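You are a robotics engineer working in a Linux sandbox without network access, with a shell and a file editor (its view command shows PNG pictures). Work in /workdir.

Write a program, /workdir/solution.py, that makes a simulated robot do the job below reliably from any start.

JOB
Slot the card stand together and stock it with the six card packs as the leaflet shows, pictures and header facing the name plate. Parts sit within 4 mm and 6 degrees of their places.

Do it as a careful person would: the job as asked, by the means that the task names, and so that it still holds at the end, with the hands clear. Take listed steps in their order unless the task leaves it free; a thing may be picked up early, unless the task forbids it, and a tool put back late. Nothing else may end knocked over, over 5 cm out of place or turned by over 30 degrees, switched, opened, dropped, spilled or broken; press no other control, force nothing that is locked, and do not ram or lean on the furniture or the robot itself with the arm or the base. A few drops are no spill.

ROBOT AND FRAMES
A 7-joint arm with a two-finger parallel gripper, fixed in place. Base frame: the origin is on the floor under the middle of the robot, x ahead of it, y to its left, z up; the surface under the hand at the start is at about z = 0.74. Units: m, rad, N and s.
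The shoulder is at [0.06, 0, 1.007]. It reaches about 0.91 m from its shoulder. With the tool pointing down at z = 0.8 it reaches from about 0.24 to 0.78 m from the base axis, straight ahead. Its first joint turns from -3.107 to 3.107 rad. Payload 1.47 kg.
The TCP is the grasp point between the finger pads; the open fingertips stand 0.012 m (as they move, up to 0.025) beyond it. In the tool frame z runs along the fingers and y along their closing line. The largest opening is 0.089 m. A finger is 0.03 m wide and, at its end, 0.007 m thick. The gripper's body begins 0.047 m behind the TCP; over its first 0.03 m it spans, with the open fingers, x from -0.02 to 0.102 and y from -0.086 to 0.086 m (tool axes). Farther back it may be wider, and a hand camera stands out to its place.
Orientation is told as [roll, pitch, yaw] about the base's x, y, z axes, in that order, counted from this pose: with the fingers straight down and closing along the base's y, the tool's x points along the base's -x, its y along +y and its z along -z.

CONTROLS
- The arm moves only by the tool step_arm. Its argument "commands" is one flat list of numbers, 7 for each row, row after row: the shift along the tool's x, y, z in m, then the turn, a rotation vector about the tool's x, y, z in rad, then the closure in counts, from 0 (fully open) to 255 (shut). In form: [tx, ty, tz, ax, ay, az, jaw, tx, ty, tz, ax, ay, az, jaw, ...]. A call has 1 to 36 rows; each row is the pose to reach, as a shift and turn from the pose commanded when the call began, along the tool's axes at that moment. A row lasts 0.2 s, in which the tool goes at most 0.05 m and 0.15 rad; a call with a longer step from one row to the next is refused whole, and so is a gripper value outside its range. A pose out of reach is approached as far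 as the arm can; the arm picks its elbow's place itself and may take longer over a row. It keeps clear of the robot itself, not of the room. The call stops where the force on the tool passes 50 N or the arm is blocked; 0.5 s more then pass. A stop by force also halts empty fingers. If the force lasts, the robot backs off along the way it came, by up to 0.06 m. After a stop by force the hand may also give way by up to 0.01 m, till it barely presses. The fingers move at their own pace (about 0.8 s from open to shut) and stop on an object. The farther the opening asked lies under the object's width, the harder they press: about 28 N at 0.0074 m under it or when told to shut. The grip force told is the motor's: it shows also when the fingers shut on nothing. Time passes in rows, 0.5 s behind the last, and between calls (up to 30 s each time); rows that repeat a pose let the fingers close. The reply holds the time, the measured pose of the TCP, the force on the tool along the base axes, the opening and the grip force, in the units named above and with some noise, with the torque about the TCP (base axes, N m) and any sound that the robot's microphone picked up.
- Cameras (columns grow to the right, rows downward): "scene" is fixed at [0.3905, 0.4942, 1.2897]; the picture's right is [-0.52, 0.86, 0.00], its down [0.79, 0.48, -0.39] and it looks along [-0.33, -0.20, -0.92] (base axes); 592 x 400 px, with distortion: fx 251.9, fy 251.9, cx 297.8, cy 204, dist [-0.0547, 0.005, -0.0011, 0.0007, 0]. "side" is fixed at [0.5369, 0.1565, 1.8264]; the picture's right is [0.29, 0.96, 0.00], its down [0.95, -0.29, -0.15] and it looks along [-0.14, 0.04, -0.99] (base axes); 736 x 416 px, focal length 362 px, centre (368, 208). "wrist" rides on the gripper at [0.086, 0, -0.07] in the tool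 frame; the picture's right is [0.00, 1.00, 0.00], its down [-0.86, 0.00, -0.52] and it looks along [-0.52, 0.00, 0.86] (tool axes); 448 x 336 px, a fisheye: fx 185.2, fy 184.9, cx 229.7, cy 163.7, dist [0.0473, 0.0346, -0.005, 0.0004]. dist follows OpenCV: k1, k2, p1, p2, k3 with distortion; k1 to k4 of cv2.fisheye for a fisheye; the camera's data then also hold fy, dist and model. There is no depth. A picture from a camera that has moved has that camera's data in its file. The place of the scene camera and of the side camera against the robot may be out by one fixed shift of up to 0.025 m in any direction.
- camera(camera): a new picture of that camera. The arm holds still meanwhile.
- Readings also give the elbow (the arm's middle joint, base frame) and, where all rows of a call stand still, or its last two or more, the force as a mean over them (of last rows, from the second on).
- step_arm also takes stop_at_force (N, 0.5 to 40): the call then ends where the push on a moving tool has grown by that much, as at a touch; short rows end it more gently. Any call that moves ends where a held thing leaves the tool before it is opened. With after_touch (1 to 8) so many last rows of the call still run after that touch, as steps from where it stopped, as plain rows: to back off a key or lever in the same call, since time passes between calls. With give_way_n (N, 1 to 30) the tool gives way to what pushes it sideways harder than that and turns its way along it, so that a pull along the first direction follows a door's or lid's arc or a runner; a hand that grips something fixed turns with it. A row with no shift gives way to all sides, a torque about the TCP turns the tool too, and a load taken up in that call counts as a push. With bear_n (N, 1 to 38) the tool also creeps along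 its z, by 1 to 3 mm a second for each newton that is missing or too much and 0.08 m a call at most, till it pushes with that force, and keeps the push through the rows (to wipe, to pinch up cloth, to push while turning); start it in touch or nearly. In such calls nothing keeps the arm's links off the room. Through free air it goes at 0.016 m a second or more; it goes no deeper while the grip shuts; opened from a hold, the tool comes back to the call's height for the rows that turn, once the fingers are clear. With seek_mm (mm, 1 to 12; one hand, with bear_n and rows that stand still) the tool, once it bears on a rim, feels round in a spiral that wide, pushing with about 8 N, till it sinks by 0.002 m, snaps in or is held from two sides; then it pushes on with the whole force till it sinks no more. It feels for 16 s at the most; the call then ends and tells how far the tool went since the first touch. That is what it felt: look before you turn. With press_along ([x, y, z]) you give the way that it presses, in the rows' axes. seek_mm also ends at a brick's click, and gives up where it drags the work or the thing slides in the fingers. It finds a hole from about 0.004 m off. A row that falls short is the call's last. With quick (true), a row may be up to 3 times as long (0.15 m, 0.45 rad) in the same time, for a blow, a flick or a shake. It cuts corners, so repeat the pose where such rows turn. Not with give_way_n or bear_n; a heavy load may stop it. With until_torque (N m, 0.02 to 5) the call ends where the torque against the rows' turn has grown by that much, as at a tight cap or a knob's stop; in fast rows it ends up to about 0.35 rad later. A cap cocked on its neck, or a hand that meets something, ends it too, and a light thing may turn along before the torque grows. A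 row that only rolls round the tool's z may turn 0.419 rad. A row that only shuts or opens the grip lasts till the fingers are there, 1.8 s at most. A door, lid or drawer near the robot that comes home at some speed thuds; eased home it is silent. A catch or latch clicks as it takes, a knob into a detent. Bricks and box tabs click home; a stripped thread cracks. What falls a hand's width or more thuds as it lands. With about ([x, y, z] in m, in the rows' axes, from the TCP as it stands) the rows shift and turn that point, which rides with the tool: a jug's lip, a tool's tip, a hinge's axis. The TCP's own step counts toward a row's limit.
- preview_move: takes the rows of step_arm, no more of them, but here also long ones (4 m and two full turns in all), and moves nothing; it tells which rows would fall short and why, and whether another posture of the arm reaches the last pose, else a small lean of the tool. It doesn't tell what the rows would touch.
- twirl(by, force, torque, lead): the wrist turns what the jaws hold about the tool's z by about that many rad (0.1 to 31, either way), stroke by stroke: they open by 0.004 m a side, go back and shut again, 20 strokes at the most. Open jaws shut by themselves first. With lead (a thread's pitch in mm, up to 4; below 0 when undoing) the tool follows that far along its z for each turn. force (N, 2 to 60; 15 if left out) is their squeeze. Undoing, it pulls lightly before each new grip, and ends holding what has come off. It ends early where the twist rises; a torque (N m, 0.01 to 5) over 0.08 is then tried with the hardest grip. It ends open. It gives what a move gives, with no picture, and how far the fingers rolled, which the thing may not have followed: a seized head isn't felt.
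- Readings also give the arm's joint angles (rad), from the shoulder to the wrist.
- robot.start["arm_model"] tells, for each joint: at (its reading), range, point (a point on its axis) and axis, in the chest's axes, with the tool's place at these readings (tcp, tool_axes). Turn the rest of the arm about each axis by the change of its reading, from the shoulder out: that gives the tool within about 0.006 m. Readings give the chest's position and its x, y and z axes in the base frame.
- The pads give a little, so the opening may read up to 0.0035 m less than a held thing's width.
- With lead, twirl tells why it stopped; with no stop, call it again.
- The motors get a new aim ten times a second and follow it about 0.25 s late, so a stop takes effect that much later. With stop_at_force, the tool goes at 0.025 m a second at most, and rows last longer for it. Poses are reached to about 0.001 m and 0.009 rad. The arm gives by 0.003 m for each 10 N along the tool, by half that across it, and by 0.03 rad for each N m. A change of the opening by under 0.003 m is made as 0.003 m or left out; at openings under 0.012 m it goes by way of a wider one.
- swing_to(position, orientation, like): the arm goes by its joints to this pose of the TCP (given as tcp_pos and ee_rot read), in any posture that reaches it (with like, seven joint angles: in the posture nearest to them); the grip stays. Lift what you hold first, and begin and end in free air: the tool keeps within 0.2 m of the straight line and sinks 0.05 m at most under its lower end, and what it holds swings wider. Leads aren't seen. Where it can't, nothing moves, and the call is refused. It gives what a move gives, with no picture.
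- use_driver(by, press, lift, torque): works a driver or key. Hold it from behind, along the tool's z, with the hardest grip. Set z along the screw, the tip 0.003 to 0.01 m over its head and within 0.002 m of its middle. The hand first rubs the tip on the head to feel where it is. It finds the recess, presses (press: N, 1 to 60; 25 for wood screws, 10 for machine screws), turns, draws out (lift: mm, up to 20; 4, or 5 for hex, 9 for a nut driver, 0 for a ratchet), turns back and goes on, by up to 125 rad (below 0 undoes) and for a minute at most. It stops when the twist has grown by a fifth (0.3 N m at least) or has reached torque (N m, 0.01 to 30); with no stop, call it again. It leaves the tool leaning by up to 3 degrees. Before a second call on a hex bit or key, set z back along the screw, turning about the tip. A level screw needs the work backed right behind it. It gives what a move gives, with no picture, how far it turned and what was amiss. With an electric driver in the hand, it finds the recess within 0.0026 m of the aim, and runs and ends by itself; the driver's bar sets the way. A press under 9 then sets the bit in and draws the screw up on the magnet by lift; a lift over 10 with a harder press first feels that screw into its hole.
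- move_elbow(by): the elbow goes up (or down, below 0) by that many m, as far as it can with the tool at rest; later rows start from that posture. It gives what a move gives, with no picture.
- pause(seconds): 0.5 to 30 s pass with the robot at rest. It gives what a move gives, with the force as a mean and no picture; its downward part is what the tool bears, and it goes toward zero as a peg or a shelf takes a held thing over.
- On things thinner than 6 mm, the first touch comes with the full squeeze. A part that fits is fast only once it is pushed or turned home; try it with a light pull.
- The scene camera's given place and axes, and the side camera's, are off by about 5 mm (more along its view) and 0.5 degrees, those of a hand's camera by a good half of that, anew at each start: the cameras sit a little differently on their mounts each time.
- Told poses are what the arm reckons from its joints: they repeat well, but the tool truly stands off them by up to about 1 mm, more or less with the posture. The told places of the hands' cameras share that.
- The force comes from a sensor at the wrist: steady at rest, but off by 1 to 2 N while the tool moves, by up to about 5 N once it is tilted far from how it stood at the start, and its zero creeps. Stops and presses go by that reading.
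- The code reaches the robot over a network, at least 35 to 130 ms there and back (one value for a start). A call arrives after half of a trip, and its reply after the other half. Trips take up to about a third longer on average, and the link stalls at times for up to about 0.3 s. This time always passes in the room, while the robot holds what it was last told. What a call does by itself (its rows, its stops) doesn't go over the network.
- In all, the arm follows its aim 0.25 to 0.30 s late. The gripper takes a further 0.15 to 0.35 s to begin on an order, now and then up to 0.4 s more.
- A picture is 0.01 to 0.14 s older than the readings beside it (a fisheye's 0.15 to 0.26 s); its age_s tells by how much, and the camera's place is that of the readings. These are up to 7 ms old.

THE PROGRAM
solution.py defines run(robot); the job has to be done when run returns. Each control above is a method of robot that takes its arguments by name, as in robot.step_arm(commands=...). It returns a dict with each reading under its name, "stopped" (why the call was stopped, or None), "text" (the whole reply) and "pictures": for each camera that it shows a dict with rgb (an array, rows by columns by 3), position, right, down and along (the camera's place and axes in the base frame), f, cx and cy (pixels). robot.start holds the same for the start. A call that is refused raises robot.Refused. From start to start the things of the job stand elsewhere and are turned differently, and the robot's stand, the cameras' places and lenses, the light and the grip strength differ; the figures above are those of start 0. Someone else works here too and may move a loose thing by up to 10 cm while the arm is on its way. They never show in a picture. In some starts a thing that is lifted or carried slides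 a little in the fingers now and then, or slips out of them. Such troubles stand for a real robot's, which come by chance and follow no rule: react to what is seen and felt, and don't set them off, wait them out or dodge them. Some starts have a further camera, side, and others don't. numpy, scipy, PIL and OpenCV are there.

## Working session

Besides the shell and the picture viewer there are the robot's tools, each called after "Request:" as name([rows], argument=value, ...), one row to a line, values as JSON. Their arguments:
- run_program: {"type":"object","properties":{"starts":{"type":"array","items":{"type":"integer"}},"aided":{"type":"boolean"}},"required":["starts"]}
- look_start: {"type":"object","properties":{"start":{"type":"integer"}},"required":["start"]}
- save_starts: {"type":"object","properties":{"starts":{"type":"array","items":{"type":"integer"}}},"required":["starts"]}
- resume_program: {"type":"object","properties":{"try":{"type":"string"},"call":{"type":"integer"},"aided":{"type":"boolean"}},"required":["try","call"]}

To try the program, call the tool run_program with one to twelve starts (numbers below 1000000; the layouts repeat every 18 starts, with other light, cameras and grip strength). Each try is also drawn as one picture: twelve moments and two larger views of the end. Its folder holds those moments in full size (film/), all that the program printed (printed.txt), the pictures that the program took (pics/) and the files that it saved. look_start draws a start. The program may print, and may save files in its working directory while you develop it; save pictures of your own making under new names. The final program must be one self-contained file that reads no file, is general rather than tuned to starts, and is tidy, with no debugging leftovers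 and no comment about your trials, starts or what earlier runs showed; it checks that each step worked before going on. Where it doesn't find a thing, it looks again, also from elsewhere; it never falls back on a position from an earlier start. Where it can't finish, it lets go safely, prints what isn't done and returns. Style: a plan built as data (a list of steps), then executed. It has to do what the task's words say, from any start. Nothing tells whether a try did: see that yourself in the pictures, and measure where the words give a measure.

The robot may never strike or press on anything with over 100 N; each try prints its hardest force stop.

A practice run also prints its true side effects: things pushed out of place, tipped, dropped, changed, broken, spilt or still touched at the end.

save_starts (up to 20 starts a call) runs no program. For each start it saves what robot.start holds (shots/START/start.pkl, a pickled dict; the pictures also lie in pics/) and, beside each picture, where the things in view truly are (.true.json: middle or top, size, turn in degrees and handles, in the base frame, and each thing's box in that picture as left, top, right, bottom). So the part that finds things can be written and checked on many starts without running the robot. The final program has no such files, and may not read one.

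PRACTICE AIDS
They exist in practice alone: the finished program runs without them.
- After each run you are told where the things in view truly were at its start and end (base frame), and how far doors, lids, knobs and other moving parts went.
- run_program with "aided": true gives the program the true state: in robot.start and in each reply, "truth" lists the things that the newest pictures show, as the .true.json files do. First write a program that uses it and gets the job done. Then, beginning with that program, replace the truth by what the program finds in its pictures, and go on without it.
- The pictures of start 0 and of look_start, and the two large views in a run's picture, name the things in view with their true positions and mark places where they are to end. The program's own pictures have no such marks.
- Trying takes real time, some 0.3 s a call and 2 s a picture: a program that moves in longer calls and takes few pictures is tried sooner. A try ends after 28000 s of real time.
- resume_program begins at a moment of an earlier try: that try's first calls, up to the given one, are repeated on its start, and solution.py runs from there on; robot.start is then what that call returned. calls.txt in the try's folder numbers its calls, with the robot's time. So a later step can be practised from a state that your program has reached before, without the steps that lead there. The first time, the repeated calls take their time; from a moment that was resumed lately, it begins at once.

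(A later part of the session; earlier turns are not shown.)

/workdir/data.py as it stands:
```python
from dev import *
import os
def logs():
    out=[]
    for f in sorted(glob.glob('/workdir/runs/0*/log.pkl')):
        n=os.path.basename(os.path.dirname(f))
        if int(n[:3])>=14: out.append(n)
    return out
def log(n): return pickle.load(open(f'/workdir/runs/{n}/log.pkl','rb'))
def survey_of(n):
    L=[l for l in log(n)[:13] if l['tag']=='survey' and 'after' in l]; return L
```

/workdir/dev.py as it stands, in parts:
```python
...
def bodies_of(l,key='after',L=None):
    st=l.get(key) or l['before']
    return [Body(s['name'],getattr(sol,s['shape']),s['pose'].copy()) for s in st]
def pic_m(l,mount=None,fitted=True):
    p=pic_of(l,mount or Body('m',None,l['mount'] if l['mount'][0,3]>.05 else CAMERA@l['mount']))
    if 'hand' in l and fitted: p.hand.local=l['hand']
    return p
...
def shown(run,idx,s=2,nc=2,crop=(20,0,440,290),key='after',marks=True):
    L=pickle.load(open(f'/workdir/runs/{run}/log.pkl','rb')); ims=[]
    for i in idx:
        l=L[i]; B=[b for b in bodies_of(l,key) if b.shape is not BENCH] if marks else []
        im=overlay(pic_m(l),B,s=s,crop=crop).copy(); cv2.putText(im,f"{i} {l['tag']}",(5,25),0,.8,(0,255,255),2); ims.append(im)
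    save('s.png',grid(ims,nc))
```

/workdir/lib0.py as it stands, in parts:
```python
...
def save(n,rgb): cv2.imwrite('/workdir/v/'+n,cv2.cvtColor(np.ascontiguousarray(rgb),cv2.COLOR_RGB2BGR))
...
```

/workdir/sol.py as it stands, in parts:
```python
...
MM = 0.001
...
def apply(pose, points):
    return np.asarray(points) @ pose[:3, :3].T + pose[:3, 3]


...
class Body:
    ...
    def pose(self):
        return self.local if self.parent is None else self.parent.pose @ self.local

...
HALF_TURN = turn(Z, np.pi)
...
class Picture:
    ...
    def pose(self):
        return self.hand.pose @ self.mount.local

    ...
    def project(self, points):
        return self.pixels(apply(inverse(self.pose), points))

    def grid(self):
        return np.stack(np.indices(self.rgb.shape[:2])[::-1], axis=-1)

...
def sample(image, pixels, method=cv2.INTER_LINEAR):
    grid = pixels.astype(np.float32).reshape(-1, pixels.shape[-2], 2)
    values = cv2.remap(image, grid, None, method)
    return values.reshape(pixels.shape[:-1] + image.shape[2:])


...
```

Request:
run_program(starts=[0,4,14,8,17,9], aided=true)

```text
start 0: the program ran to its end; ended at 718 s after 351 calls; force stops 0; side effects: none; picture: runs/020_start0/film.png
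truly, at the start (base frame, m): stand plinth middle [0.458, 0.323, 0.755], turned 149.0 degrees; stepped side middle [0.274, 0.508, 0.824], turned -135.0 degrees; stepped side middle [0.318, 0.552, 0.824], turned -135.0 degrees; low rail middle [0.178, 0.411, 0.771], turned -45.0 degrees; tall rail middle [0.21, 0.443, 0.788], turned -45.0 degrees; tall rail middle [0.241, 0.475, 0.788], turned -45.0 degrees; header panel middle [0.354, 0.589, 0.814], turned -45.0 degrees; divided shelf middle [0.675, 0.202, 0.772], turned -45.0 degrees; strawberry card pack middle [0.537, 0.148, 0.784], turned -42.0 degrees; strawberry card pack middle [0.574, 0.021, 0.784], turned -49.0 degrees; divided shelf middle [0.807, 0.273, 0.772], turned 7.0 degrees; sunflower card pack middle [0.665, 0.114, 0.784], turned -42.0 degrees; sunflower card pack middle [0.653, 0.047, 0.784], turned -71.0 degrees; divided shelf middle [0.539, 0.42, 0.772], turned -45.0 degrees; rose card pack middle [0.583, 0.195, 0.784], turned -42.0 degrees; rose card pack middle [0.581, -0.047, 0.784], turned -58.0 degrees
truly, at the end (base frame, m): stand plinth middle [0.458, 0.323, 0.755], turned 149.0 degrees; stepped side middle [0.527, 0.281, 0.825], turned 149.0 degrees; stepped side middle [0.389, 0.365, 0.825], turned 149.0 degrees; low rail middle [0.485, 0.368, 0.786], turned 149.0 degrees; tall rail middle [0.467, 0.338, 0.803], turned 149.0 degrees; tall rail middle [0.449, 0.308, 0.837], turned 149.0 degrees; header panel middle [0.431, 0.278, 0.897], turned 149.0 degrees; divided shelf middle [0.44, 0.292, 0.864], turned 149.0 degrees; strawberry card pack middle [0.514, 0.33, 0.813], turned 149.0 degrees; strawberry card pack middle [0.44, 0.375, 0.813], turned 149.0 degrees; divided shelf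 middle [0.476, 0.352, 0.796], turned 149.0 degrees; sunflower card pack middle [0.496, 0.301, 0.847], turned 149.0 degrees; sunflower card pack middle [0.421, 0.346, 0.847], turned 149.0 degrees; divided shelf middle [0.457, 0.322, 0.83], turned -31.0 degrees; rose card pack middle [0.403, 0.316, 0.881], turned 149.0 degrees; rose card pack middle [0.478, 0.271, 0.881], turned 149.0 degrees
Not in place: rose pack, rose pack
t258 #37 TROUBLE the part slipped out of the fingers header z0.901; lose header; move shelf aside w29 lean 25>25; move rose pack aside w20 lean 0>0; read turned rose pack; read turned rose pack | worst 2.0

start 4: the program ran to its end; ended at 791 s after 375 calls; force stops 0; side effects: none; picture: runs/020_start4/film.png
truly, at the start (base frame, m): stand plinth middle [0.495, 0.265, 0.755], turned 56.0 degrees; stepped side middle [0.368, 0.431, 0.824], turned -135.0 degrees; stepped side middle [0.412, 0.475, 0.824], turned -135.0 degrees; low rail middle [0.272, 0.335, 0.771], turned -45.0 degrees; tall rail middle [0.304, 0.366, 0.788], turned -45.0 degrees; tall rail middle [0.336, 0.398, 0.788], turned -45.0 degrees; header panel middle [0.448, 0.512, 0.814], turned -45.0 degrees; divided shelf middle [0.768, 0.124, 0.772], turned -45.0 degrees; strawberry card pack middle [0.63, 0.07, 0.784], turned -42.0 degrees; strawberry card pack middle [0.632, -0.038, 0.784], turned -115.0 degrees; divided shelf middle [0.881, 0.161, 0.772], turned 17.0 degrees; sunflower card pack middle [0.757, 0.035, 0.784], turned -42.0 degrees; sunflower card pack middle [0.757, -0.036, 0.784], turned 126.0 degrees; divided shelf middle [0.679, 0.247, 0.772], turned 44.0 degrees; rose card pack middle [0.676, 0.116, 0.784], turned -42.0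 degrees; rose card pack middle [0.722, -0.096, 0.784], turned -129.0 degrees
truly, at the end (base frame, m): stand plinth middle [0.495, 0.265, 0.755], turned 56.0 degrees; stepped side middle [0.45, 0.199, 0.825], turned 56.0 degrees; stepped side middle [0.541, 0.332, 0.825], turned 56.0 degrees; low rail middle [0.539, 0.235, 0.786], turned 56.0 degrees; tall rail middle [0.51, 0.255, 0.803], turned 56.0 degrees; tall rail middle [0.481, 0.275, 0.837], turned 55.0 degrees; header panel middle [0.452, 0.295, 0.897], turned 56.0 degrees; divided shelf middle [0.496, 0.266, 0.83], turned 55.0 degrees; strawberry card pack middle [0.549, 0.282, 0.813], turned 56.0 degrees; strawberry card pack middle [0.499, 0.21, 0.813], turned 56.0 degrees; divided shelf middle [0.524, 0.247, 0.796], turned 56.0 degrees; sunflower card pack middle [0.472, 0.23, 0.847], turned 55.0 degrees; sunflower card pack middle [0.52, 0.302, 0.847], turned -124.0 degrees; divided shelf middle [0.466, 0.286, 0.864], turned -124.0 degrees; rose card pack middle [0.443, 0.25, 0.881], turned 56.0 degrees; rose card pack middle [0.492, 0.321, 0.881], turned 56.0 degrees
Not in place: rose pack
review shelf redo []; move shelf aside w29 lean 35>35; t565 #71 TROUBLE the part slipped out of the fingers sunflower pack z1.036; lose sunflower pack; move sunflower pack aside w76 lean 39>55; swung sunflower pack -0.4 -2.2 0.0 -0.1 -0.0 3.2; move sunflower pack aside w20 lean 35>55; read turned rose pack | worst 2.4

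start 14: the program ran to its end; ended at 851 s after 504 calls; force stops 0; side effects: none; picture: runs/020_start14/film.png
truly, at the start (base frame, m): stand plinth middle [0.544, 0.152, 0.755], turned -32.0 degrees; stepped side middle [0.392, 0.38, 0.824], turned -134.0 degrees; stepped side middle [0.435, 0.425, 0.824], turned -134.0 degrees; low rail middle [0.297, 0.282, 0.771], turned -44.0 degrees; tall rail middle [0.328, 0.314, 0.788], turned -44.0 degrees; tall rail middle [0.36, 0.347, 0.788], turned -44.0 degrees; header panel middle [0.47, 0.462, 0.814], turned -44.0 degrees; divided shelf middle [0.796, 0.08, 0.772], turned -44.0 degrees; strawberry card pack middle [0.66, 0.024, 0.784], turned -41.0 degrees; strawberry card pack middle [0.698, -0.102, 0.784], turned -48.0 degrees; divided shelf middle [0.916, 0.113, 0.772], turned -32.0 degrees; sunflower card pack middle [0.657, -0.115, 0.784], turned 137.0 degrees; sunflower card pack middle [0.615, -0.023, 0.784], turned -48.0 degrees; divided shelf middle [0.658, 0.296, 0.772], turned -44.0 degrees; rose card pack middle [0.726, 0.057, 0.784], turned 97.0 degrees; rose card pack middle [0.781, -0.048, 0.784], turned -51.0 degrees
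truly, at the end (base frame, m): stand plinth middle [0.544, 0.152, 0.755], turned -32.0 degrees; stepped side middle [0.475, 0.195, 0.825], turned -32.0 degrees; stepped side middle [0.613, 0.109, 0.825], turned -32.0 degrees; low rail middle [0.295, 0.285, 0.771], turned -44.0 degrees; tall rail middle [0.328, 0.314, 0.788], turned -44.0 degrees; tall rail middle [0.36, 0.347, 0.788], turned -44.0 degrees; header panel middle [0.47, 0.462, 0.814], turned -44.0 degrees; divided shelf middle [0.796, 0.08, 0.772], turned -44.0 degrees; strawberry card pack middle [0.66, 0.024, 0.784], turned -41.0 degrees; strawberry card pack middle [0.698, -0.102, 0.784], turned -48.0 degrees; divided shelf middle [0.499, 0.157, 0.778], turned 93.0 degrees; sunflower card pack middle [0.657, -0.115, 0.784], turned 137.0 degrees; sunflower card pack middle [0.615, -0.023, 0.784], turned -48.0 degrees; divided shelf middle [0.658, 0.296, 0.772], turned -44.0 degrees; rose card pack middle [0.726, 0.057, 0.784], turned 97.0 degrees; rose card pack middle [0.781, -0.048, 0.784], turned -51.0 degrees
Stopped at: fit low rail, because the low rail does not go in.
Not in place: low rail, tall rail, tall rail, header, shelf, shelf, shelf, rose pack, rose pack, sunflower pack, sunflower pack, strawberry pack, strawberry pack
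move shelf aside w29 lean 62>62; move shelf aside w4 lean 0>0; t126 #17 TROUBLE the part slipped out of the fingers shelf z0.882; lose shelf; t323 #47 TROUBLE the low rail does not go in low rail z0.862; t424 #64 TROUBLE the low rail does not go in low rail z0.861; t519 #81 TROUBLE the low rail does not go in low rail z0.859; t620 #98 TROUBLE the low rail does not go in low rail z0.862; t722 #115 TROUBLE the low rail does not go in low rail z0.861 | worst 1.1

start 8: the program ran to its end; ended at 778 s after 375 calls; force stops 0; side effects: none; picture: runs/020_start8/film.png
truly, at the start (base frame, m): stand plinth middle [0.448, 0.146, 0.755], turned 78.0 degrees; stepped side middle [0.33, 0.358, 0.824], turned -135.0 degrees; stepped side middle [0.374, 0.402, 0.824], turned -135.0 degrees; low rail middle [0.233, 0.262, 0.771], turned -45.0 degrees; tall rail middle [0.265, 0.293, 0.788], turned -45.0 degrees; tall rail middle [0.297, 0.325, 0.788], turned -45.0 degrees; header panel middle [0.41, 0.438, 0.814], turned -45.0 degrees; divided shelf middle [0.728, 0.049, 0.772], turned -45.0 degrees; strawberry card pack middle [0.804, -0.071, 0.784], turned 42.0 degrees; strawberry card pack middle [0.766, -0.183, 0.753], turned 75.0 degrees; divided shelf middle [0.861, 0.091, 0.772], turned -148.0 degrees; sunflower card pack middle [0.718, -0.039, 0.784], turned -42.0 degrees; sunflower card pack middle [0.577, -0.03, 0.784], turned 32.0 degrees; divided shelf middle [0.594, 0.269, 0.772], turned -45.0 degrees; rose card pack middle [0.636, 0.042, 0.784], turned -42.0 degrees; rose card pack middle [0.653, -0.088, 0.784], turned 95.0 degrees
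truly, at the end (base frame, m): stand plinth middle [0.448, 0.146, 0.755], turned 78.0 degrees; stepped side middle [0.431, 0.067, 0.825], turned 78.0 degrees; stepped side middle [0.465, 0.225, 0.825], turned 78.0 degrees; low rail middle [0.499, 0.135, 0.786], turned -102.0 degrees; tall rail middle [0.465, 0.142, 0.803], turned 78.0 degrees; tall rail middle [0.43, 0.149, 0.837], turned 78.0 degrees; header panel middle [0.397, 0.157, 0.897], turned 78.0 degrees; divided shelf middle [0.414, 0.153, 0.864], turned 78.0 degrees; strawberry card pack middle [0.473, 0.097, 0.813], turned 78.0 degrees; strawberry card pack middle [0.492, 0.181, 0.813], turned 78.0 degrees; divided shelf middle [0.481, 0.14, 0.796], turned -102.0 degrees; sunflower card pack middle [0.457, 0.188, 0.847], turned 78.0 degrees; sunflower card pack middle [0.438, 0.104, 0.847], turned 78.0 degrees; divided shelf middle [0.447, 0.146, 0.83], turned -102.0 degrees; rose card pack middle [0.405, 0.111, 0.881], turned 78.0 degrees; rose card pack middle [0.424, 0.195, 0.881], turned 78.0 degrees
Not in place: rose pack, rose pack
move shelf aside w29 lean 25>25; move strawberry pack aside w76 lean 52>35; read turned strawberry pack; move strawberry pack aside w20 lean 25>65; move strawberry pack aside w20 lean 35>55; read turned rose pack; read turned rose pack | worst 2.1

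start 17: the program ran to its end; ended at 753 s after 330 calls; force stops 0; side effects: none; picture: runs/020_start17/film.png
truly, at the start (base frame, m): stand plinth middle [0.554, 0.123, 0.755], turned 143.0 degrees; stepped side middle [0.393, 0.348, 0.824], turned -133.0 degrees; stepped side middle [0.436, 0.393, 0.824], turned -133.0 degrees; low rail middle [0.3, 0.249, 0.771], turned -43.0 degrees; tall rail middle [0.331, 0.282, 0.788], turned -43.0 degrees; tall rail middle [0.361, 0.315, 0.788], turned -43.0 degrees; header panel middle [0.471, 0.431, 0.814], turned -43.0 degrees; divided shelf middle [0.801, 0.051, 0.772], turned -43.0 degrees; strawberry card pack middle [0.684, -0.015, 0.784], turned -128.0 degrees; strawberry card pack middle [0.79, -0.157, 0.784], turned -145.0 degrees; divided shelf middle [0.926, 0.04, 0.772], turned 116.0 degrees; sunflower card pack middle [0.766, -0.02, 0.784], turned -12.0 degrees; sunflower card pack middle [0.62, -0.053, 0.784], turned -47.0 degrees; divided shelf middle [0.634, 0.251, 0.772], turned 133.0 degrees; rose card pack middle [0.762, -0.117, 0.784], turned -137.0 degrees; rose card pack middle [0.68, -0.111, 0.784], turned 30.0 degrees
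truly, at the end (base frame, m): stand plinth middle [0.555, 0.123, 0.755], turned 143.0 degrees; stepped side middle [0.619, 0.074, 0.825], turned 143.0 degrees; stepped side middle [0.49, 0.172, 0.825], turned 143.0 degrees; low rail middle [0.586, 0.165, 0.786], turned 143.0 degrees; tall rail middle [0.565, 0.137, 0.803], turned 143.0 degrees; tall rail middle [0.544, 0.109, 0.837], turned 143.0 degrees; header panel middle [0.523, 0.081, 0.897], turned 143.0 degrees; divided shelf middle [0.554, 0.123, 0.83], turned 143.0 degrees; strawberry card pack middle [0.684, -0.015, 0.784], turned -128.0 degrees; strawberry card pack middle [0.79, -0.157, 0.784], turned -145.0 degrees; divided shelf middle [0.534, 0.095, 0.864], turned -37.0 degrees; sunflower card pack middle [0.766, -0.02, 0.784], turned -12.0 degrees; sunflower card pack middle [0.62, -0.053, 0.784], turned -47.0 degrees; divided shelf middle [0.575, 0.151, 0.796], turned 143.0 degrees; rose card pack middle [0.498, 0.122, 0.881], turned 142.0 degrees; rose card pack middle [0.569, 0.07, 0.881], turned 142.0 degrees
Stopped at: fit rose pack, because no rose pack can be taken.
Not in place: rose pack, sunflower pack, sunflower pack, strawberry pack, strawberry pack
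move shelf aside w4 lean 45>45; t89 #13 TROUBLE the part slipped out of the fingers shelf z0.936; lose shelf; move shelf aside w4 lean 45>45; lose shelf; t263 #37 TROUBLE the shelf is not where it was None z0.874; t412 #55 TROUBLE the part slipped out of the fingers shelf z0.832; lose shelf; lose rose pack; t480 #64 TROUBLE the rose pack is not where it was None z0.856; t624 #83 TROUBLE the part slipped out of the fingers rose pack z0.993; lose rose pack; t650 #89 TROUBLE no rose pack can be taken None z1.021; t675 #89 TROUBLE no rose pack can be taken None z1.072; t694 #89 TROUBLE no rose pack can be taken None z1.121; t713 #89 TROUBLE no rose pack can be taken None z1.171 | worst 2.1

start 9: the program ran to its end; ended at 857 s after 434 calls; force stops 0; side effects: none; picture: runs/020_start9/film.png
truly, at the start (base frame, m): stand plinth middle [0.486, 0.257, 0.755], turned 54.0 degrees; stepped side middle [0.307, 0.453, 0.824], turned -131.0 degrees; stepped side middle [0.348, 0.5, 0.824], turned -131.0 degrees; low rail middle [0.218, 0.35, 0.771], turned -41.0 degrees; tall rail middle [0.248, 0.384, 0.788], turned -41.0 degrees; tall rail middle [0.277, 0.418, 0.788], turned -41.0 degrees; header panel middle [0.382, 0.539, 0.814], turned -41.0 degrees; divided shelf middle [0.727, 0.174, 0.772], turned -41.0 degrees; strawberry card pack middle [0.593, 0.111, 0.784], turned -38.0 degrees; strawberry card pack middle [0.676, 0.002, 0.784], turned 20.0 degrees; divided shelf middle [0.84, 0.242, 0.772], turned 23.0 degrees; sunflower card pack middle [0.723, 0.085, 0.784], turned -38.0 degrees; sunflower card pack middle [0.555, 0.049, 0.784], turned 62.0 degrees; divided shelf middle [0.565, 0.404, 0.772], turned -47.0 degrees; rose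 card pack middle [0.584, -0.031, 0.784], turned -49.0 degrees; rose card pack middle [0.771, 0.024, 0.784], turned -135.0 degrees
truly, at the end (base frame, m): stand plinth middle [0.485, 0.258, 0.755], turned 53.0 degrees; stepped side middle [0.437, 0.193, 0.825], turned 53.0 degrees; stepped side middle [0.533, 0.323, 0.825], turned 53.0 degrees; low rail middle [0.527, 0.227, 0.786], turned 53.0 degrees; tall rail middle [0.499, 0.248, 0.803], turned 53.0 degrees; tall rail middle [0.471, 0.268, 0.837], turned 53.0 degrees; header panel middle [0.443, 0.289, 0.897], turned 54.0 degrees; divided shelf middle [0.457, 0.279, 0.864], turned 54.0 degrees; strawberry card pack middle [0.488, 0.202, 0.813], turned 54.0 degrees; strawberry card pack middle [0.54, 0.271, 0.813], turned 54.0 degrees; divided shelf middle [0.512, 0.238, 0.796], turned -127.0 degrees; sunflower card pack middle [0.512, 0.293, 0.847], turned 54.0 degrees; sunflower card pack middle [0.461, 0.222, 0.847], turned 54.0 degrees; divided shelf middle [0.484, 0.258, 0.83], turned 53.0 degrees; rose card pack middle [0.431, 0.244, 0.881], turned 54.0 degrees; rose card pack middle [0.483, 0.314, 0.881], turned 54.0 degrees
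The stand is built and stocked.
t253 #37 TROUBLE the part slipped out of the fingers header z0.900; lose header; t353 #51 TROUBLE the part slipped out of the fingers shelf z1.054; lose shelf; move shelf aside w29 lean 25>25; t518 #73 TROUBLE the part slipped out of the fingers rose pack z1.082; lose rose pack; lose sunflower pack; read turned rose pack; read turned sunflower pack; move rose pack aside w76 lean 6>62; move rose pack aside w20 lean 28>62; move sunflower pack aside w76 lean 0>0; move sunflower pack aside w76 lean 28>62 | worst 2.0
```

```bash
cd /workdir; grep -n "TROUBLE" -B8 -A22 runs/020_start14/detail.txt | cut -c1-230 | grep -v "feel False" | head -60
```

```text
20-  >> 103.8 ["stopped in row 10: the force on the tool changed by as much as was asked; the commanded pose now lies on the row's line, as far along as the tool got"] stopped in row 10: the force on the tool changed by as much as
21-  feel True 5.8 0.3 -3.7 0.1 0.3 -0.0 | -1.2 0.3 -0.2
22-14 t107 put shelf 0.97/146 d[-0.2 -0.8 -0.0 0.1 -0.1 0.0] hand[1.9 -0.1 2.2] 
23-** move shelf aside w4 lean 0>0
24-15 t118 take shelf 0.94/121 d[0.4 0.6 0.0 0.0 -0.1 -0.5] hand[-0.1 -0.2 0.4] 
26-16 t122 take shelf 0.98/236 d[-0.2 -0.9 1.3 -0.2 -0.0 -0.0] hand[-0.4 -0.4 1.1] 
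27-  >> 126.2 ['stopped in row 8: the held thing left the tool; the commanded pose is now the measured one'] stopped in row 8: the held thing left the tool; the commanded pose is now the measured one
28:** t126 #17 TROUBLE the part slipped out of the fingers shelf z0.882
29-   at ['attempt', 'gather', 'shift_part', 'shift_part', 'put', 'go', 'follow', 'send']
30-** lose shelf
32-adjust 3 #20 0.2 0.5 -2.9 -0.5 0.0 -0.1 rack:0.98 low :0.90 tall:0.96 tall:0.76 left:0.86 righ:0.84 head:0.89 plin:1.00 stra:0.97 stra:0.92 sunf:0.97 sunf:0.96 rose:0.98 rose:0.96 shel:0.98 shel:0.95
33-  find shelf False 3 0.00,0.00,p0.00#0 -0.00,0.00,p-0.75#1 0.00,0.00,p0.09#2 n26 3s [ 644.1  -22.7  788.5  -53.7 -105.3   40.3]
34-  find shelf True 9 0.02,0.75,p0.14#14 0.01,0.74,p0.13#16 0.00,0.00,p0.00#0 n26 8s [916.9 263.9 761.5  42.4 -99.5 -99.5]
35-adjust 9 #26 0.2 0.5 -2.9 -0.5 0.0 -0.1 rack:0.98 low :0.94 tall:0.97 tall:0.92 left:0.90 righ:0.90 head:0.93 plin:1.00 stra:0.97 stra:0.96 sunf:0.97 sunf:0.98 rose:0.99 rose:0.98 shel:0.98 shel:0.96 shel:0.79
36-move left side final w5 lean 0>0
37-26 t185 take left side 0.96/159 d[0.3 0.3 0.1 -0.3 -0.2 0.2] hand[0.7 -0.2 0.8] 
39-27 t190 take left side 0.96/102 d[0.2 0.0 0.0 0.0 -0.2 0.2] hand[0.9 -0.1 1.3] 
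40-28 t206 measure_load left side 0.85/102 d[-0.1 -0.3 0.5 0.1 -0.0 -0.1] hand[-0.1 0.5 0.5] 
41-  feel True -0.3 -0.6 -6.7 0.2 -0.1 0.2 | -0.5 -0.7 -0.1
42-29 t213 put left side 0.91/157 d[0.4 0.2 1.1 -0.0 0.0 -0.2] hand[-0.2 0.7 0.5] 
43-move right side final w5 lean 0>0
44-30 t224 take right side 0.92/158 d[0.4 -0.0 0.0 0.1 -0.0 0.1] hand[0.4 -0.2 0.8] 
46-31 t229 take right side 0.97/102 d[0.3 0.4 0.2 -0.2 -0.3 0.3] hand[0.8 -0.2 1.0] 
47-32 t245 measure_load right side 0.91/104 d[-0.1 0.2 -0.2 -0.0 0.0 -0.2] hand[-0.5 -0.3 0.6] 
48-  feel True -0.4 0.1 -16.3 -0.1 0.0 0.1 | -0.5 -0.4 -0.2
49-33 t249 measure_load right side 0.92/105 d[0.1 0.1 -0.1 0.0 -0.0 0.0] hand[-0.4 -0.0 0.6] 
50-  feel True -0.3 0.1 -6.2 -0.1 0.1 -0.2 | -0.6 0.0 0.0
--
68-43 t304 measure_load low rail 0.75/109 d[-0.0 -0.1 -0.0 0.1 0.0 0.1] hand[-0.7 -0.3 0.8] 
69-  feel True 1.1 -0.6 -25.2 -0.0 0.0 0.0 | -1.0 0.0 0.7
70-44 t309 measure_load low rail 0.94/109 d[0.0 0.1 -0.3 -0.0 0.0 -0.1] hand[-0.8 -0.1 0.5] 
71-  feel True -0.2 0.5 -25.2 0.0 -0.0 0.0 | -0.6 0.0 -0.1
72-45 t314 measure_load low rail 0.75/109 d[0.0 -0.0 -0.3 0.0 0.0 0.0] hand[-0.7 -0.2 0.4] 
73-  feel True 1.0 0.1 -24.7 0.2 0.2 0.0 | -0.8 -0.2 0.0
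74-46 t318 measure_load low rail 0.77/109 d[0.0 0.0 -0.1 -0.0 0.0 0.0] hand[-0.7 -0.2 0.6] 
75-  feel True 0.1 0.1 -24.9 0.2 0.1 0.1 | -0.4 0.0 -0.1
76:** t323 #47 TROUBLE the low rail does not go in low rail z0.862
77-   at ['attempt', 'fit', 'shift_part', 'shift_part', 'put']
79-47 t331 measure_load low rail 0.88/111 d[-0.4 0.0 3.3 -0.0 -0.1 0.4] hand[-2.0 0.7 0.6] 
80-  feel True -0.1 -0.7 -13.4 0.0 -0.1 0.2 | -0.8 -0.3 -0.7
81-48 t338 put low rail 0.86/132 d[-0.9 0.0 -0.0 -0.4 -0.0 0.1] hand[-1.8 0.6 0.4] 
83-adjust 3 #52 0.2 0.5 -2.9 -0.5 0.0 -0.1 rack:0.97 low :0.97 tall:0.97 tall:0.97 left:0.89 righ:0.91 head:0.97 plin:0.92 stra:0.64 stra:0.57 sunf:0.95 sunf:0.95 rose:0.00 rose:0.00 shel:0.79 shel:0.00 shel:0.00
84-adjust 3 #52 0.2 0.5 -2.9 -0.5 0.0 -0.1 rack:0.97 low :0.97 tall:0.97 tall:0.97 left:0.89 righ:0.91 head:0.97 plin:0.91 stra:0.64 stra:0.57 sunf:0.95 sunf:0.95 rose:0.00 rose:0.00 shel:0.83 shel:0.00 shel:0.00
85-move low rail final w5 lean 0>0
86-52 t364 take low rail 0.97/132 d[0.5 -0.1 0.2 0.1 -0.4 -0.1] hand[-0.6 -0.3 0.6] 
88-53 t369 take low rail 0.92/113 d[0.9 -0.1 -0.0 0.0 0.1 -0.2] hand[-0.8 -0.2 0.9] 
89-54 t377 measure_load low rail 0.77/113 d[0.5 -0.1 -1.6 0.1 0.1 -0.1] hand[0.1 -0.7 1.0] sunflower pack:0.64
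90-  feel True 0.6 -0.2 -29.8 0.3 0.2 0.1 | -0.5 -0.2 -0.4
91-55 t381 measure_load low rail 0.92/111 d[0.3 0.1 -2.3 -0.0 0.1 -0.0] hand[0.3 -0.5 0.5] 
92-  feel True 0.1 0.2 -27.6 -0.2 0.2 0.1 | -0.5 0.4 0.0
93-56 t386 measure_load low rail 0.92/109 d[0.2 0.1 -1.8 -0.0 0.1 -0.0] hand[0.6 -0.3 0.5] 
94-  feel True 0.5 0.2 -25.9 -0.2 0.2 0.1 | -0.8 0.0 0.5
95-57 t391 measure_load low rail 0.84/111 d[-0.0 0.0 0.4 -0.0 -0.0 0.5] hand[0.6 -0.3 0.5] 
96-  feel True 0.8 -0.1 -26.4 0.1 -0.2 -0.2 | -0.4 0.1 -0.5
97-58 t395 measure_load low rail 0.89/111 d[-0.2 -0.0 1.5 0.0 -0.1 -0.2] hand[0.4 -0.3 0.5] 
98-  feel True 1.0 -0.3 -27.7 -0.3 0.2 -0.1 | -0.5 -0.4 0.1
--
101-60 t405 measure_load low rail 0.76/111 d[0.1 -0.0 -0.7 0.0 0.0 0.0] hand[0.4 -0.2 0.5] 
102-  feel True 1.0 -0.0 -25.8 0.2 -0.1 0.2 | -0.3 -0.2 -0.2
103-61 t410 measure_load low rail 0.94/111 d[0.0 -0.1 -0.2 0.0 0.0 0.1] hand[0.6 -0.2 0.4] 
```

```bash
cd /workdir && grep -n "t624" -B8 -A32 runs/020_start17/detail.txt | cut -c1-260 | grep -v "feel False" | head -60; grep -n "t263" -B3 -A6 runs/020_start17/detail.txt | cut -c1-260;  grep -n "t480" -B3 -A6 runs/020_start17/detail.txt | cut -c1-260
```

```text
149-78 t581 take rose pack 0.99/199 d[-0.3 0.8 -1.0 -0.0 0.2 -0.1] hand[0.7 -0.1 1.1] 
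150-79 t592 measure_load rose pack 0.99/199 d[0.0 0.0 -0.4 0.2 -0.1 -0.0] hand[-0.8 0.3 1.0] 
151-  feel True 0.0 0.9 -3.3 -0.2 -0.1 -0.1 | 0.3 -0.3 1.0
152-80 t602 put rose pack 0.99/135 d[-0.2 -0.4 -1.9 0.2 -0.1 0.2] hand[-0.9 0.4 1.1] 
153-move rose pack final w76 lean 0>0
154-81 t609 take rose pack 0.96/178 d[0.1 0.2 -0.0 0.0 -0.1 -0.1] hand[-1.7 -0.3 1.0] 
156-82 t614 take rose pack 0.97/197 d[0.1 0.2 -0.4 -0.1 -0.4 0.2] hand[-1.7 -0.4 1.5] 
157:** t624 #83 TROUBLE the part slipped out of the fingers rose pack z0.993
158-   at ['attempt', 'fit', 'shift_part', 'shift_part', 'put', 'go', 'follow', 'send']
159-** lose rose pack
161-adjust 0 #83 2.9 -0.4 -5.3 -0.1 -0.2 -0.0 rack:0.00 low :0.00 tall:0.00 tall:0.00 left:0.00 righ:0.00 head:0.00 plin:0.00 stra:0.00 stra:0.00 sunf:0.00 sunf:0.00 rose:0.00 shel:0.00 shel:0.00 shel:0.00
162-  find rose pack False 0 0.00,0.00,p0.00#0 0.00,0.00,p0.00#1 0.00,0.00,p0.00#2 n26 0s [437.1 496.5 780.2  18.5 128.6 108.4]
163-  find rose pack True 6 0.07,0.76,p0.34#8 0.05,0.68,p0.35#22 0.04,0.67,p0.31#12 n26 5s [485.4 116.8 879.5 106.5 -37.1  86.8]
164-adjust 6 #89 2.9 -0.4 -5.3 -0.1 -0.2 -0.0 rack:0.99 low :0.92 tall:0.93 tall:0.76 left:0.93 righ:0.89 head:0.89 plin:0.95 stra:0.98 stra:0.96 sunf:0.98 sunf:0.98 rose:0.95 shel:0.84 shel:0.90 shel:0.50 rose:0.76
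165-** t650 #89 TROUBLE no rose pack can be taken None z1.021
166-   at ['attempt', 'fit']
168-adjust 0 #89 2.9 -0.4 -5.3 -0.1 -0.2 -0.0 rack:0.00 low :0.00 tall:0.00 tall:0.00 left:0.00 righ:0.00 head:0.00 plin:0.00 stra:0.00 stra:0.00 sunf:0.00 sunf:0.00 rose:0.00 shel:0.00 shel:0.00 shel:0.00 rose:0.00
169-adjust 0 #89 2.9 -0.4 -5.3 -0.1 -0.2 -0.0 rack:0.00 low :0.00 tall:0.00 tall:0.00 left:0.00 righ:0.00 head:0.00 plin:0.00 stra:0.00 stra:0.00 sunf:0.00 sunf:0.00 rose:0.00 shel:0.00 shel:0.00 shel:0.00 rose:0.00
170-** t675 #89 TROUBLE no rose pack can be taken None z1.072
171-   at ['attempt', 'fit']
173-adjust 0 #89 2.9 -0.4 -5.3 -0.1 -0.2 -0.0 rack:0.00 low :0.00 tall:0.00 tall:0.00 left:0.00 righ:0.00 head:0.00 plin:0.00 stra:0.00 stra:0.00 sunf:0.00 sunf:0.00 rose:0.00 shel:0.00 shel:0.00 shel:0.00 rose:0.00
174-adjust 0 #89 2.9 -0.4 -5.3 -0.1 -0.2 -0.0 rack:0.00 low :0.00 tall:0.00 tall:0.00 left:0.00 righ:0.00 head:0.00 plin:0.00 stra:0.00 stra:0.00 sunf:0.00 sunf:0.00 rose:0.00 shel:0.00 shel:0.00 shel:0.00 rose:0.00
175-** t694 #89 TROUBLE no rose pack can be taken None z1.121
176-   at ['attempt', 'fit']
178-adjust 0 #89 2.9 -0.4 -5.3 -0.1 -0.2 -0.0 rack:0.00 low :0.00 tall:0.00 tall:0.00 left:0.00 righ:0.00 head:0.00 plin:0.00 stra:0.00 stra:0.00 sunf:0.00 sunf:0.00 rose:0.00 shel:0.00 shel:0.00 shel:0.00 rose:0.00
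179-adjust 0 #89 2.9 -0.4 -5.3 -0.1 -0.2 -0.0 rack:0.00 low :0.00 tall:0.00 tall:0.00 left:0.00 righ:0.00 head:0.00 plin:0.00 stra:0.00 stra:0.00 sunf:0.00 sunf:0.00 rose:0.00 shel:0.00 shel:0.00 shel:0.00 rose:0.00
180-** t713 #89 TROUBLE no rose pack can be taken None z1.171
181-   at ['attempt', 'fit']
183-adjust 0 #89 2.9 -0.4 -5.3 -0.1 -0.2 -0.0 rack:0.00 low :0.00 tall:0.00 tall:0.00 left:0.00 righ:0.00 head:0.00 plin:0.00 stra:0.00 stra:0.00 sunf:0.00 sunf:0.00 rose:0.00 shel:0.00 shel:0.00 shel:0.00 rose:0.00
184-adjust 0 #89 2.9 -0.4 -5.3 -0.1 -0.2 -0.0 rack:0.00 low :0.00 tall:0.00 tall:0.00 left:0.00 righ:0.00 head:0.00 plin:0.00 stra:0.00 stra:0.00 sunf:0.00 sunf:0.00 rose:0.00 shel:0.00 shel:0.00 shel:0.00 rose:0.00
186-final left side [-0.1 -0.   1.4  0.1 -0.2 -0.3]
187-final right side [-0.7  0.1  0.9  0.1 -0.4 -0.3]
188-final low rail [-0.5  0.7  0.  -0.4 -0.1 -0.1]
189-final tall rail [-0.8  0.2 -0.6 -0.2 -0.5 -0.2]
62-  feel True 0.1 -0.2 -12.3 0.0 0.0 0.2 | 0.8 0.0 0.9
63-35 t255 put low rail 0.98/130 d[0.4 0.3 -0.4 -0.1 0.0 0.1] hand[-1.3 -0.5 0.8] 
64-move tall rail final w5 lean 0>0
65:36 t263 take tall rail 0.98/132 d[0.2 0.1 -0.1 -0.1 0.3 0.2] hand[-0.1 -0.9 1.4] shelf:0.50
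66-** lose shelf
67:** t263 #37 TROUBLE the shelf is not where it was None z0.874
68-   at ['attempt', 'fit', 'shift_part', 'shift_part', 'take', 'confirm']
69-  feel False -0.2 -0.2 -0.3 -0.0 -0.0 -0.0 | 0.7 -0.1 -0.2
70-adjust 3 #40 2.9 -0.4 -5.3 -0.1 -0.2 -0.0 rack:0.97 low :0.90 tall:0.97 tall:0.96 left:0.92 righ:0.97 head:0.94 plin:0.85 stra:0.99 stra:0.81 sunf:0.97 sunf:0.98 rose:0.90 rose:0.97 shel:0.92 shel:0.94
71-  find shelf True 3 0.66,0.99,p0.60#1 0.00,0.00,p0.00#0 n2 0s [633.8 249.8 746.4  -0.1  -0.1 132.6]
72-adjust 3 #40 2.9 -0.4 -5.3 -0.1 -0.2 -0.0 rack:0.97 low :0.91 tall:0.97 tall:0.96 left:0.91 righ:0.97 head:0.93 plin:0.84 stra:0.99 stra:0.87 sunf:0.97 sunf:0.98 rose:0.91 rose:0.97 shel:0.92 shel:0.94 shel:0.98
73-move tall rail final w5 lean 0>0
115-  feel True -1.6 0.9 -8.4 -0.1 -0.2 -0.2 | 0.0 -0.5 1.0
116-62 t470 put shelf 0.69/70 d[0.2 -0.3 0.9 0.2 -0.1 -0.2] hand[-1.4 0.8 0.8] 
117-move shelf final w4 lean 15>15
118:63 t480 take shelf 0.97/99 d[0.6 0.1 0.0 0.0 0.1 0.2] hand[-1.0 -2.8 0.6] rose pack:0.37
119-** lose rose pack
120:** t480 #64 TROUBLE the rose pack is not where it was None z0.856
121-   at ['attempt', 'fit', 'shift_part', 'shift_part', 'take', 'confirm']
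122-  feel False -0.1 -0.7 -0.4 0.1 0.1 0.0 | 0.8 0.2 0.4
123-adjust 3 #67 2.9 -0.4 -5.3 -0.1 -0.2 -0.0 rack:0.98 low :0.84 tall:0.75 tall:0.77 left:0.91 righ:0.93 head:0.89 plin:0.94 stra:0.96 stra:0.92 sunf:0.98 sunf:0.98 rose:0.97 shel:0.93 shel:0.93 shel:0.57
124-  find rose pack True 3 0.30,0.99,p0.67#1 0.00,0.00,p0.00#0 n2 0s [ 762.2 -119.7  784.4    0.2   -0.1 -136.8]
125-adjust 3 #67 2.9 -0.4 -5.3 -0.1 -0.2 -0.0 rack:0.98 low :0.84 tall:0.73 tall:0.75 left:0.93 righ:0.93 head:0.87 plin:0.94 stra:0.97 stra:0.97 sunf:0.98 sunf:0.98 rose:0.97 shel:0.93 shel:0.95 shel:0.57 rose:0.99
126-move shelf final w4 lean 15>15
```

```bash
cd /workdir && python3 -c "
from dev import *
shown('020_start14',[17,18,19,20,24,25],s=1,nc=3,crop=(0,0,448,336),marks=False)
import cv2; im=cv2.imread('v/s.png'); cv2.imwrite('v/s.png',cv2.resize(im,None,fx=1.3,fy=1.3))"
```

```text
(no output)
```

View /workdir/v/s.png

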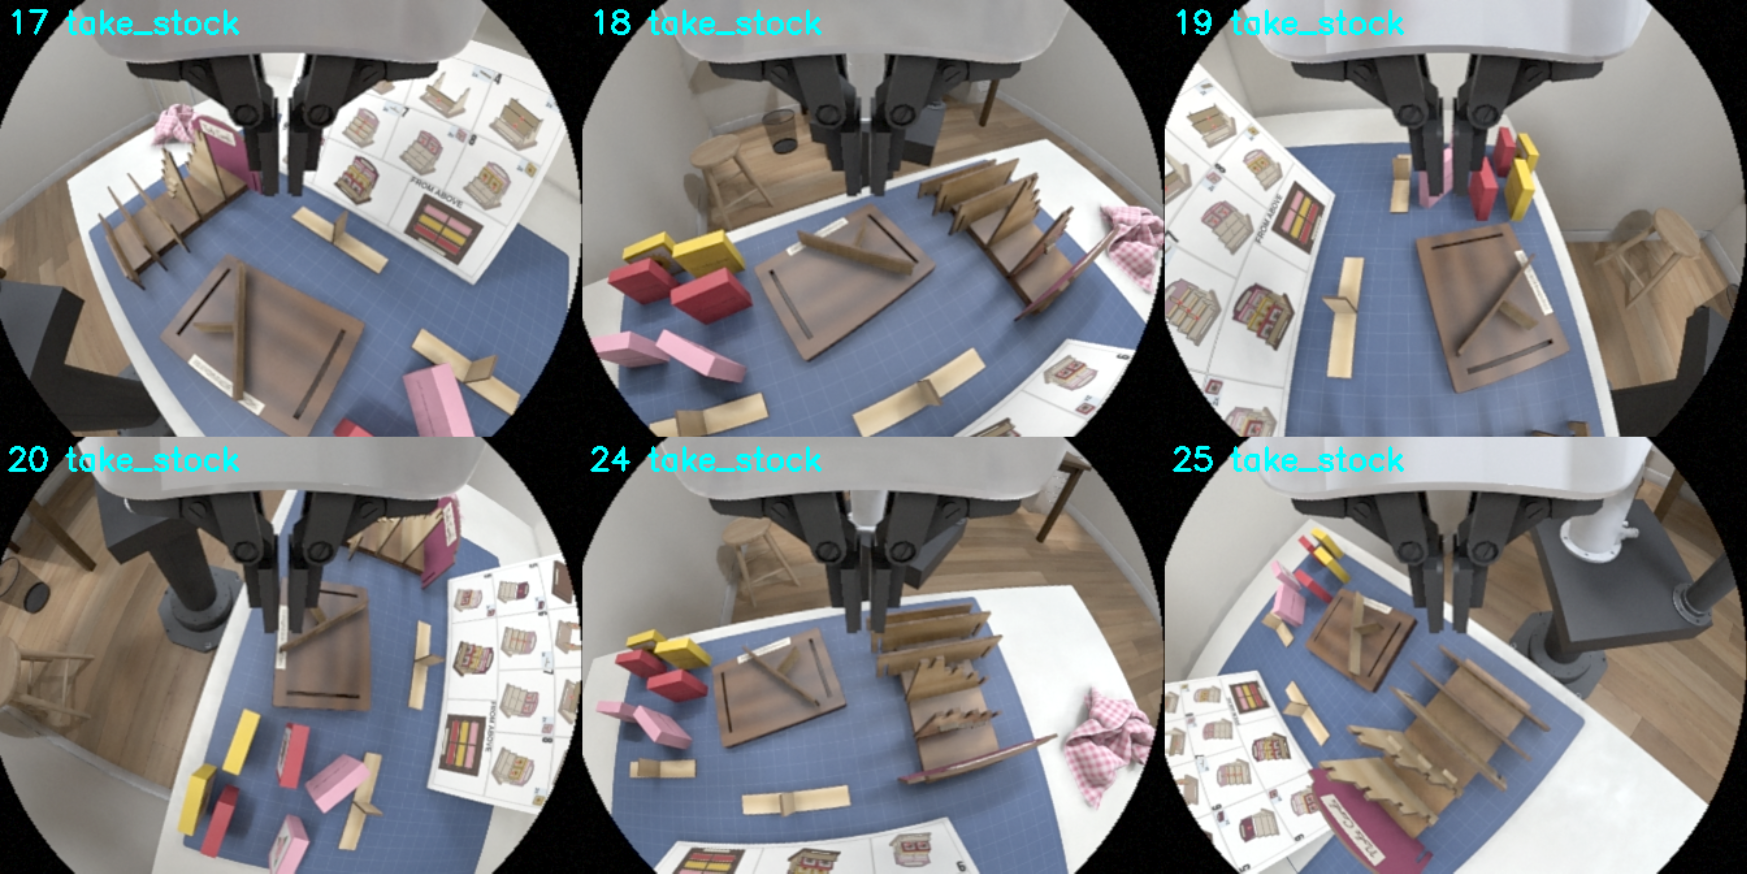

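```bash
cd /workdir && grep -n "sunflower" runs/020_start4/detail.txt | cut -c1-150 | grep -v adjust | tail -32;  grep -n "sunflower" runs/020_start9/detail.txt | cut -c1-150 | grep -v adjust | tail -26
```

```text
7:  find sunflower pack True 10 0.68,0.95,p0.64#2 0.66,0.96,p0.67#1 0.00,0.00,p0.00#0 n7 2s [ 758.6   35.2  784.1  -65.1 -167.8   -0.5]
8:  find sunflower pack True 10 0.68,0.97,p0.68#1 0.68,0.97,p0.67#2 0.00,0.00,p0.00#0 n7 2s [758.  -36.6 784.2  -0.8  -0.3 125.4]
112:move sunflower pack final w76 lean 15>15
113:65 t522 take sunflower pack 0.99/177 d[0.5 0.2 0.1 -0.0 -0.0 -0.2] hand[-0.9 -1.8 1.5] 
115:66 t527 take sunflower pack 0.96/160 d[-0.1 0.7 -0.5 0.4 0.0 0.0] hand[-1.2 -2.6 1.4] strawberry pack:0.65
116:67 t536 measure_load sunflower pack 0.99/212 d[-0.4 0.6 -4.5 -0.4 -0.0 0.1] hand[-0.2 0.1 0.8] 
118:68 t546 put sunflower pack 0.99/141 d[0.0 -0.7 -2.1 0.3 0.1 -0.2] hand[-0.3 0.1 0.6] shelf:0.38
119:move sunflower pack final w76 lean 0>0
120:69 t552 take sunflower pack 0.99/141 d[-0.4 -0.3 -0.0 -0.1 -0.1 -0.2] hand[-0.3 1.9 0.5] 
122:70 t557 take sunflower pack 0.99/196 d[-0.5 0.9 -0.6 -0.3 -0.1 0.0] hand[-0.2 1.9 0.7] 
124:** t565 #71 TROUBLE the part slipped out of the fingers sunflower pack z1.036
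126:** lose sunflower pack
129:  find sunflower pack True 3 0.62,0.90,p0.86#2 0.00,0.00,p0.00#0 -0.00,0.00,p-0.60#1 n8 1s [617.2 250.9 762.6  88.8  50.8  46.5]
131:** move sunflower pack aside w76 lean 39>55
132:74 t606 take sunflower pack 0.98/112 d[-0.4 -0.5 -0.7 -1.1 -0.2 0.1] hand[-1.3 -1.6 1.9] 
134:75 t612 take sunflower pack 0.91/95 d[-0.3 -0.2 0.0 -0.0 0.0 0.1] hand[-0.1 -2.7 1.4] 
135:76 t624 measure_load sunflower pack 0.70/96 d[0.7 0.2 0.0 -0.0 -0.0 0.0] hand[1.0 -1.0 1.7] 
136:** swung sunflower pack -0.4 -2.2 0.0 -0.1 -0.0 3.2
138:77 t631 put sunflower pack 0.98/111 d[0.0 -0.3 0.6 -0.1 -0.1 -0.1] hand[1.0 -1.1 1.5] 
139:** move sunflower pack aside w20 lean 35>55
140:78 t649 take sunflower pack 0.97/102 d[0.2 -0.9 0.6 -0.0 0.1 0.1] hand[-1.4 -2.3 1.4] 
142:79 t654 take sunflower pack 0.97/122 d[0.4 0.4 0.7 -0.2 -0.1 0.6] hand[-1.2 -3.0 1.5] 
143:80 t664 measure_load sunflower pack 0.95/123 d[0.1 0.1 -0.2 -0.0 -0.1 0.2] hand[1.1 -1.0 2.4] 
145:81 t671 put sunflower pack 0.98/98 d[-0.3 0.2 0.1 -0.0 -0.0 -0.4] hand[0.7 -1.2 2.8] 
146:move sunflower pack final w76 lean 0>0
147:82 t678 take sunflower pack 0.99/142 d[-0.3 0.3 0.0 -0.1 0.0 -0.1] hand[-0.5 0.9 0.8] 
149:83 t683 take sunflower pack 0.99/197 d[-0.6 0.6 -0.5 -0.2 0.0 -0.0] hand[-0.3 1.1 1.3] 
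150:84 t693 measure_load sunflower pack 0.99/195 d[-0.0 0.1 -0.2 -0.2 -0.1 0.0] hand[-0.5 -0.3 1.0] shelf:0.39
152:85 t701 put sunflower pack 0.96/135 d[0.0 -0.3 -2.2 -0.2 -0.2 -0.2] hand[-0.3 -0.3 0.8] 
182:final sunflower pack [-1.2 -0.2  0.3  0.4 -0.1 -0.5]
183:final sunflower pack [ 1.5 -0.4  0.6 -0.2 -0.1  0. ]
8:  find sunflower pack True 10 0.80,0.97,p0.68#4 0.78,0.96,p0.68#2 0.78,0.96,p0.68#3 n7 2s [723.4  85.4 784.   57.8 170.1   0.7]
146:** lose sunflower pack
148:  find sunflower pack True 3 0.41,0.96,p0.49#2 0.04,0.58,p0.34#3 0.00,0.00,p0.00#0 n8 1s [753.2 124.9 756.2  83.   40.2  41. ]
150:** read turned sunflower pack
173:move sunflower pack final w76 lean 0>0
174:88 t658 take sunflower pack 0.99/145 d[0.0 0.1 0.0 -0.1 -0.1 0.1] hand[-1.2 0.0 1.0] 
176:89 t663 take sunflower pack 0.99/198 d[-0.3 0.9 -0.7 -0.2 -0.2 0.1] hand[-0.7 -0.2 1.5] 
177:90 t671 measure_load sunflower pack 0.99/198 d[-0.1 0.1 -2.8 -0.1 0.1 -0.0] hand[-1.5 -0.3 2.0] tall rail:0.71
179:91 t679 put sunflower pack 0.98/130 d[-0.1 -1.7 -2.3 -0.4 -0.3 -0.0] hand[-0.6 0.2 0.8] 
180:** move sunflower pack aside w76 lean 0>0
181:92 t694 take sunflower pack 0.99/238 d[0.2 0.0 0.4 0.0 0.0 -0.2] hand[-0.1 -1.3 1.8] 
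183:93 t699 take sunflower pack 0.99/264 d[-0.5 1.1 -0.5 -0.1 0.0 0.3] hand[-0.1 -1.5 0.5] 
184:94 t706 measure_load sunflower pack 0.98/264 d[0.0 0.0 0.0 -0.1 -0.0 0.1] hand[0.2 0.4 1.6] 
186:95 t713 put sunflower pack 0.99/236 d[0.1 0.1 1.0 -0.0 0.0 -0.1] hand[0.2 0.0 1.3] 
187:** move sunflower pack aside w76 lean 28>62
188:96 t728 take sunflower pack 0.99/138 d[0.0 0.0 0.4 -0.1 0.0 0.1] hand[-1.1 0.5 1.3] 
190:97 t732 take sunflower pack 0.97/106 d[0.4 -0.1 -0.7 0.1 0.0 -0.2] hand[-0.6 1.0 1.5] 
191:98 t743 measure_load sunflower pack 0.98/106 d[0.1 0.1 0.2 0.1 -0.0 0.0] hand[1.1 -0.1 1.8] 
193:99 t750 put sunflower pack 0.99/139 d[-0.2 0.2 0.1 -0.1 0.1 -0.1] hand[0.9 0.4 2.0] 
194:move sunflower pack final w76 lean 0>0
195:100 t759 take sunflower pack 0.99/141 d[-0.2 -0.0 -0.0 0.1 -0.1 -0.0] hand[-1.8 -0.7 1.1] 
197:101 t763 take sunflower pack 0.99/199 d[-0.4 1.4 -0.8 -0.4 -0.1 0.2] hand[-1.2 -0.7 1.6] 
198:102 t770 measure_load sunflower pack 0.99/199 d[0.0 0.2 -2.4 -0.1 0.0 -0.1] hand[-1.4 -0.6 0.9] 
200:103 t779 put sunflower pack 0.99/132 d[0.1 -1.0 -2.5 -0.9 -0.2 0.2] hand[-1.2 -0.3 1.2] 
229:final sunflower pack [-1.2 -2.  -0.2  0.   0.   0.2]
230:final sunflower pack [ 2.  -1.6 -0.3 -0.6 -0.2  0.1]
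```

```bash
cd /workdir && cat > t25.py <<'E'
from data import *
ims=[]
for n,idx in (('020_start4',[67,84,85,77,81]),('020_start9',[90,102,92,94,99])):
    L=log(n)
    for i in idx:
        l=L[i]; p=pic_m(l); b=bodies_of(l)[l['index']]; pose=b.pose
        back=(pose[:3,3]-p.pose[:3,3])@pose[:3,1]<0
        if back: pose=pose@HALF_TURN
        g=np.mgrid[45:-45:360j,-45:45:360j]; pts=np.stack([g[1],np.full_like(g[0],-10),g[0]],-1)*MM
        im=sample(p.rgb,p.project(apply(pose,pts)),cv2.INTER_CUBIC); im=(np.clip(im/np.percentile(im,99),0,1)**.45*255).astype(np.uint8).copy()
        for v in (-38,38,-30.5,30.5,0):
            k=int((v+45)*4); c=(0,255,0) if abs(v)==38 else (0,0,255)
            im[k,::6]=c; im[::6,k]=c
        cv2.putText(im,f'{i} {back}',(5,20),0,.6,(0,255,255),2)
        ims.append(im)
save('s.png',grid(ims,5))
E
python3 t25.py
```

```text
(no output)
```

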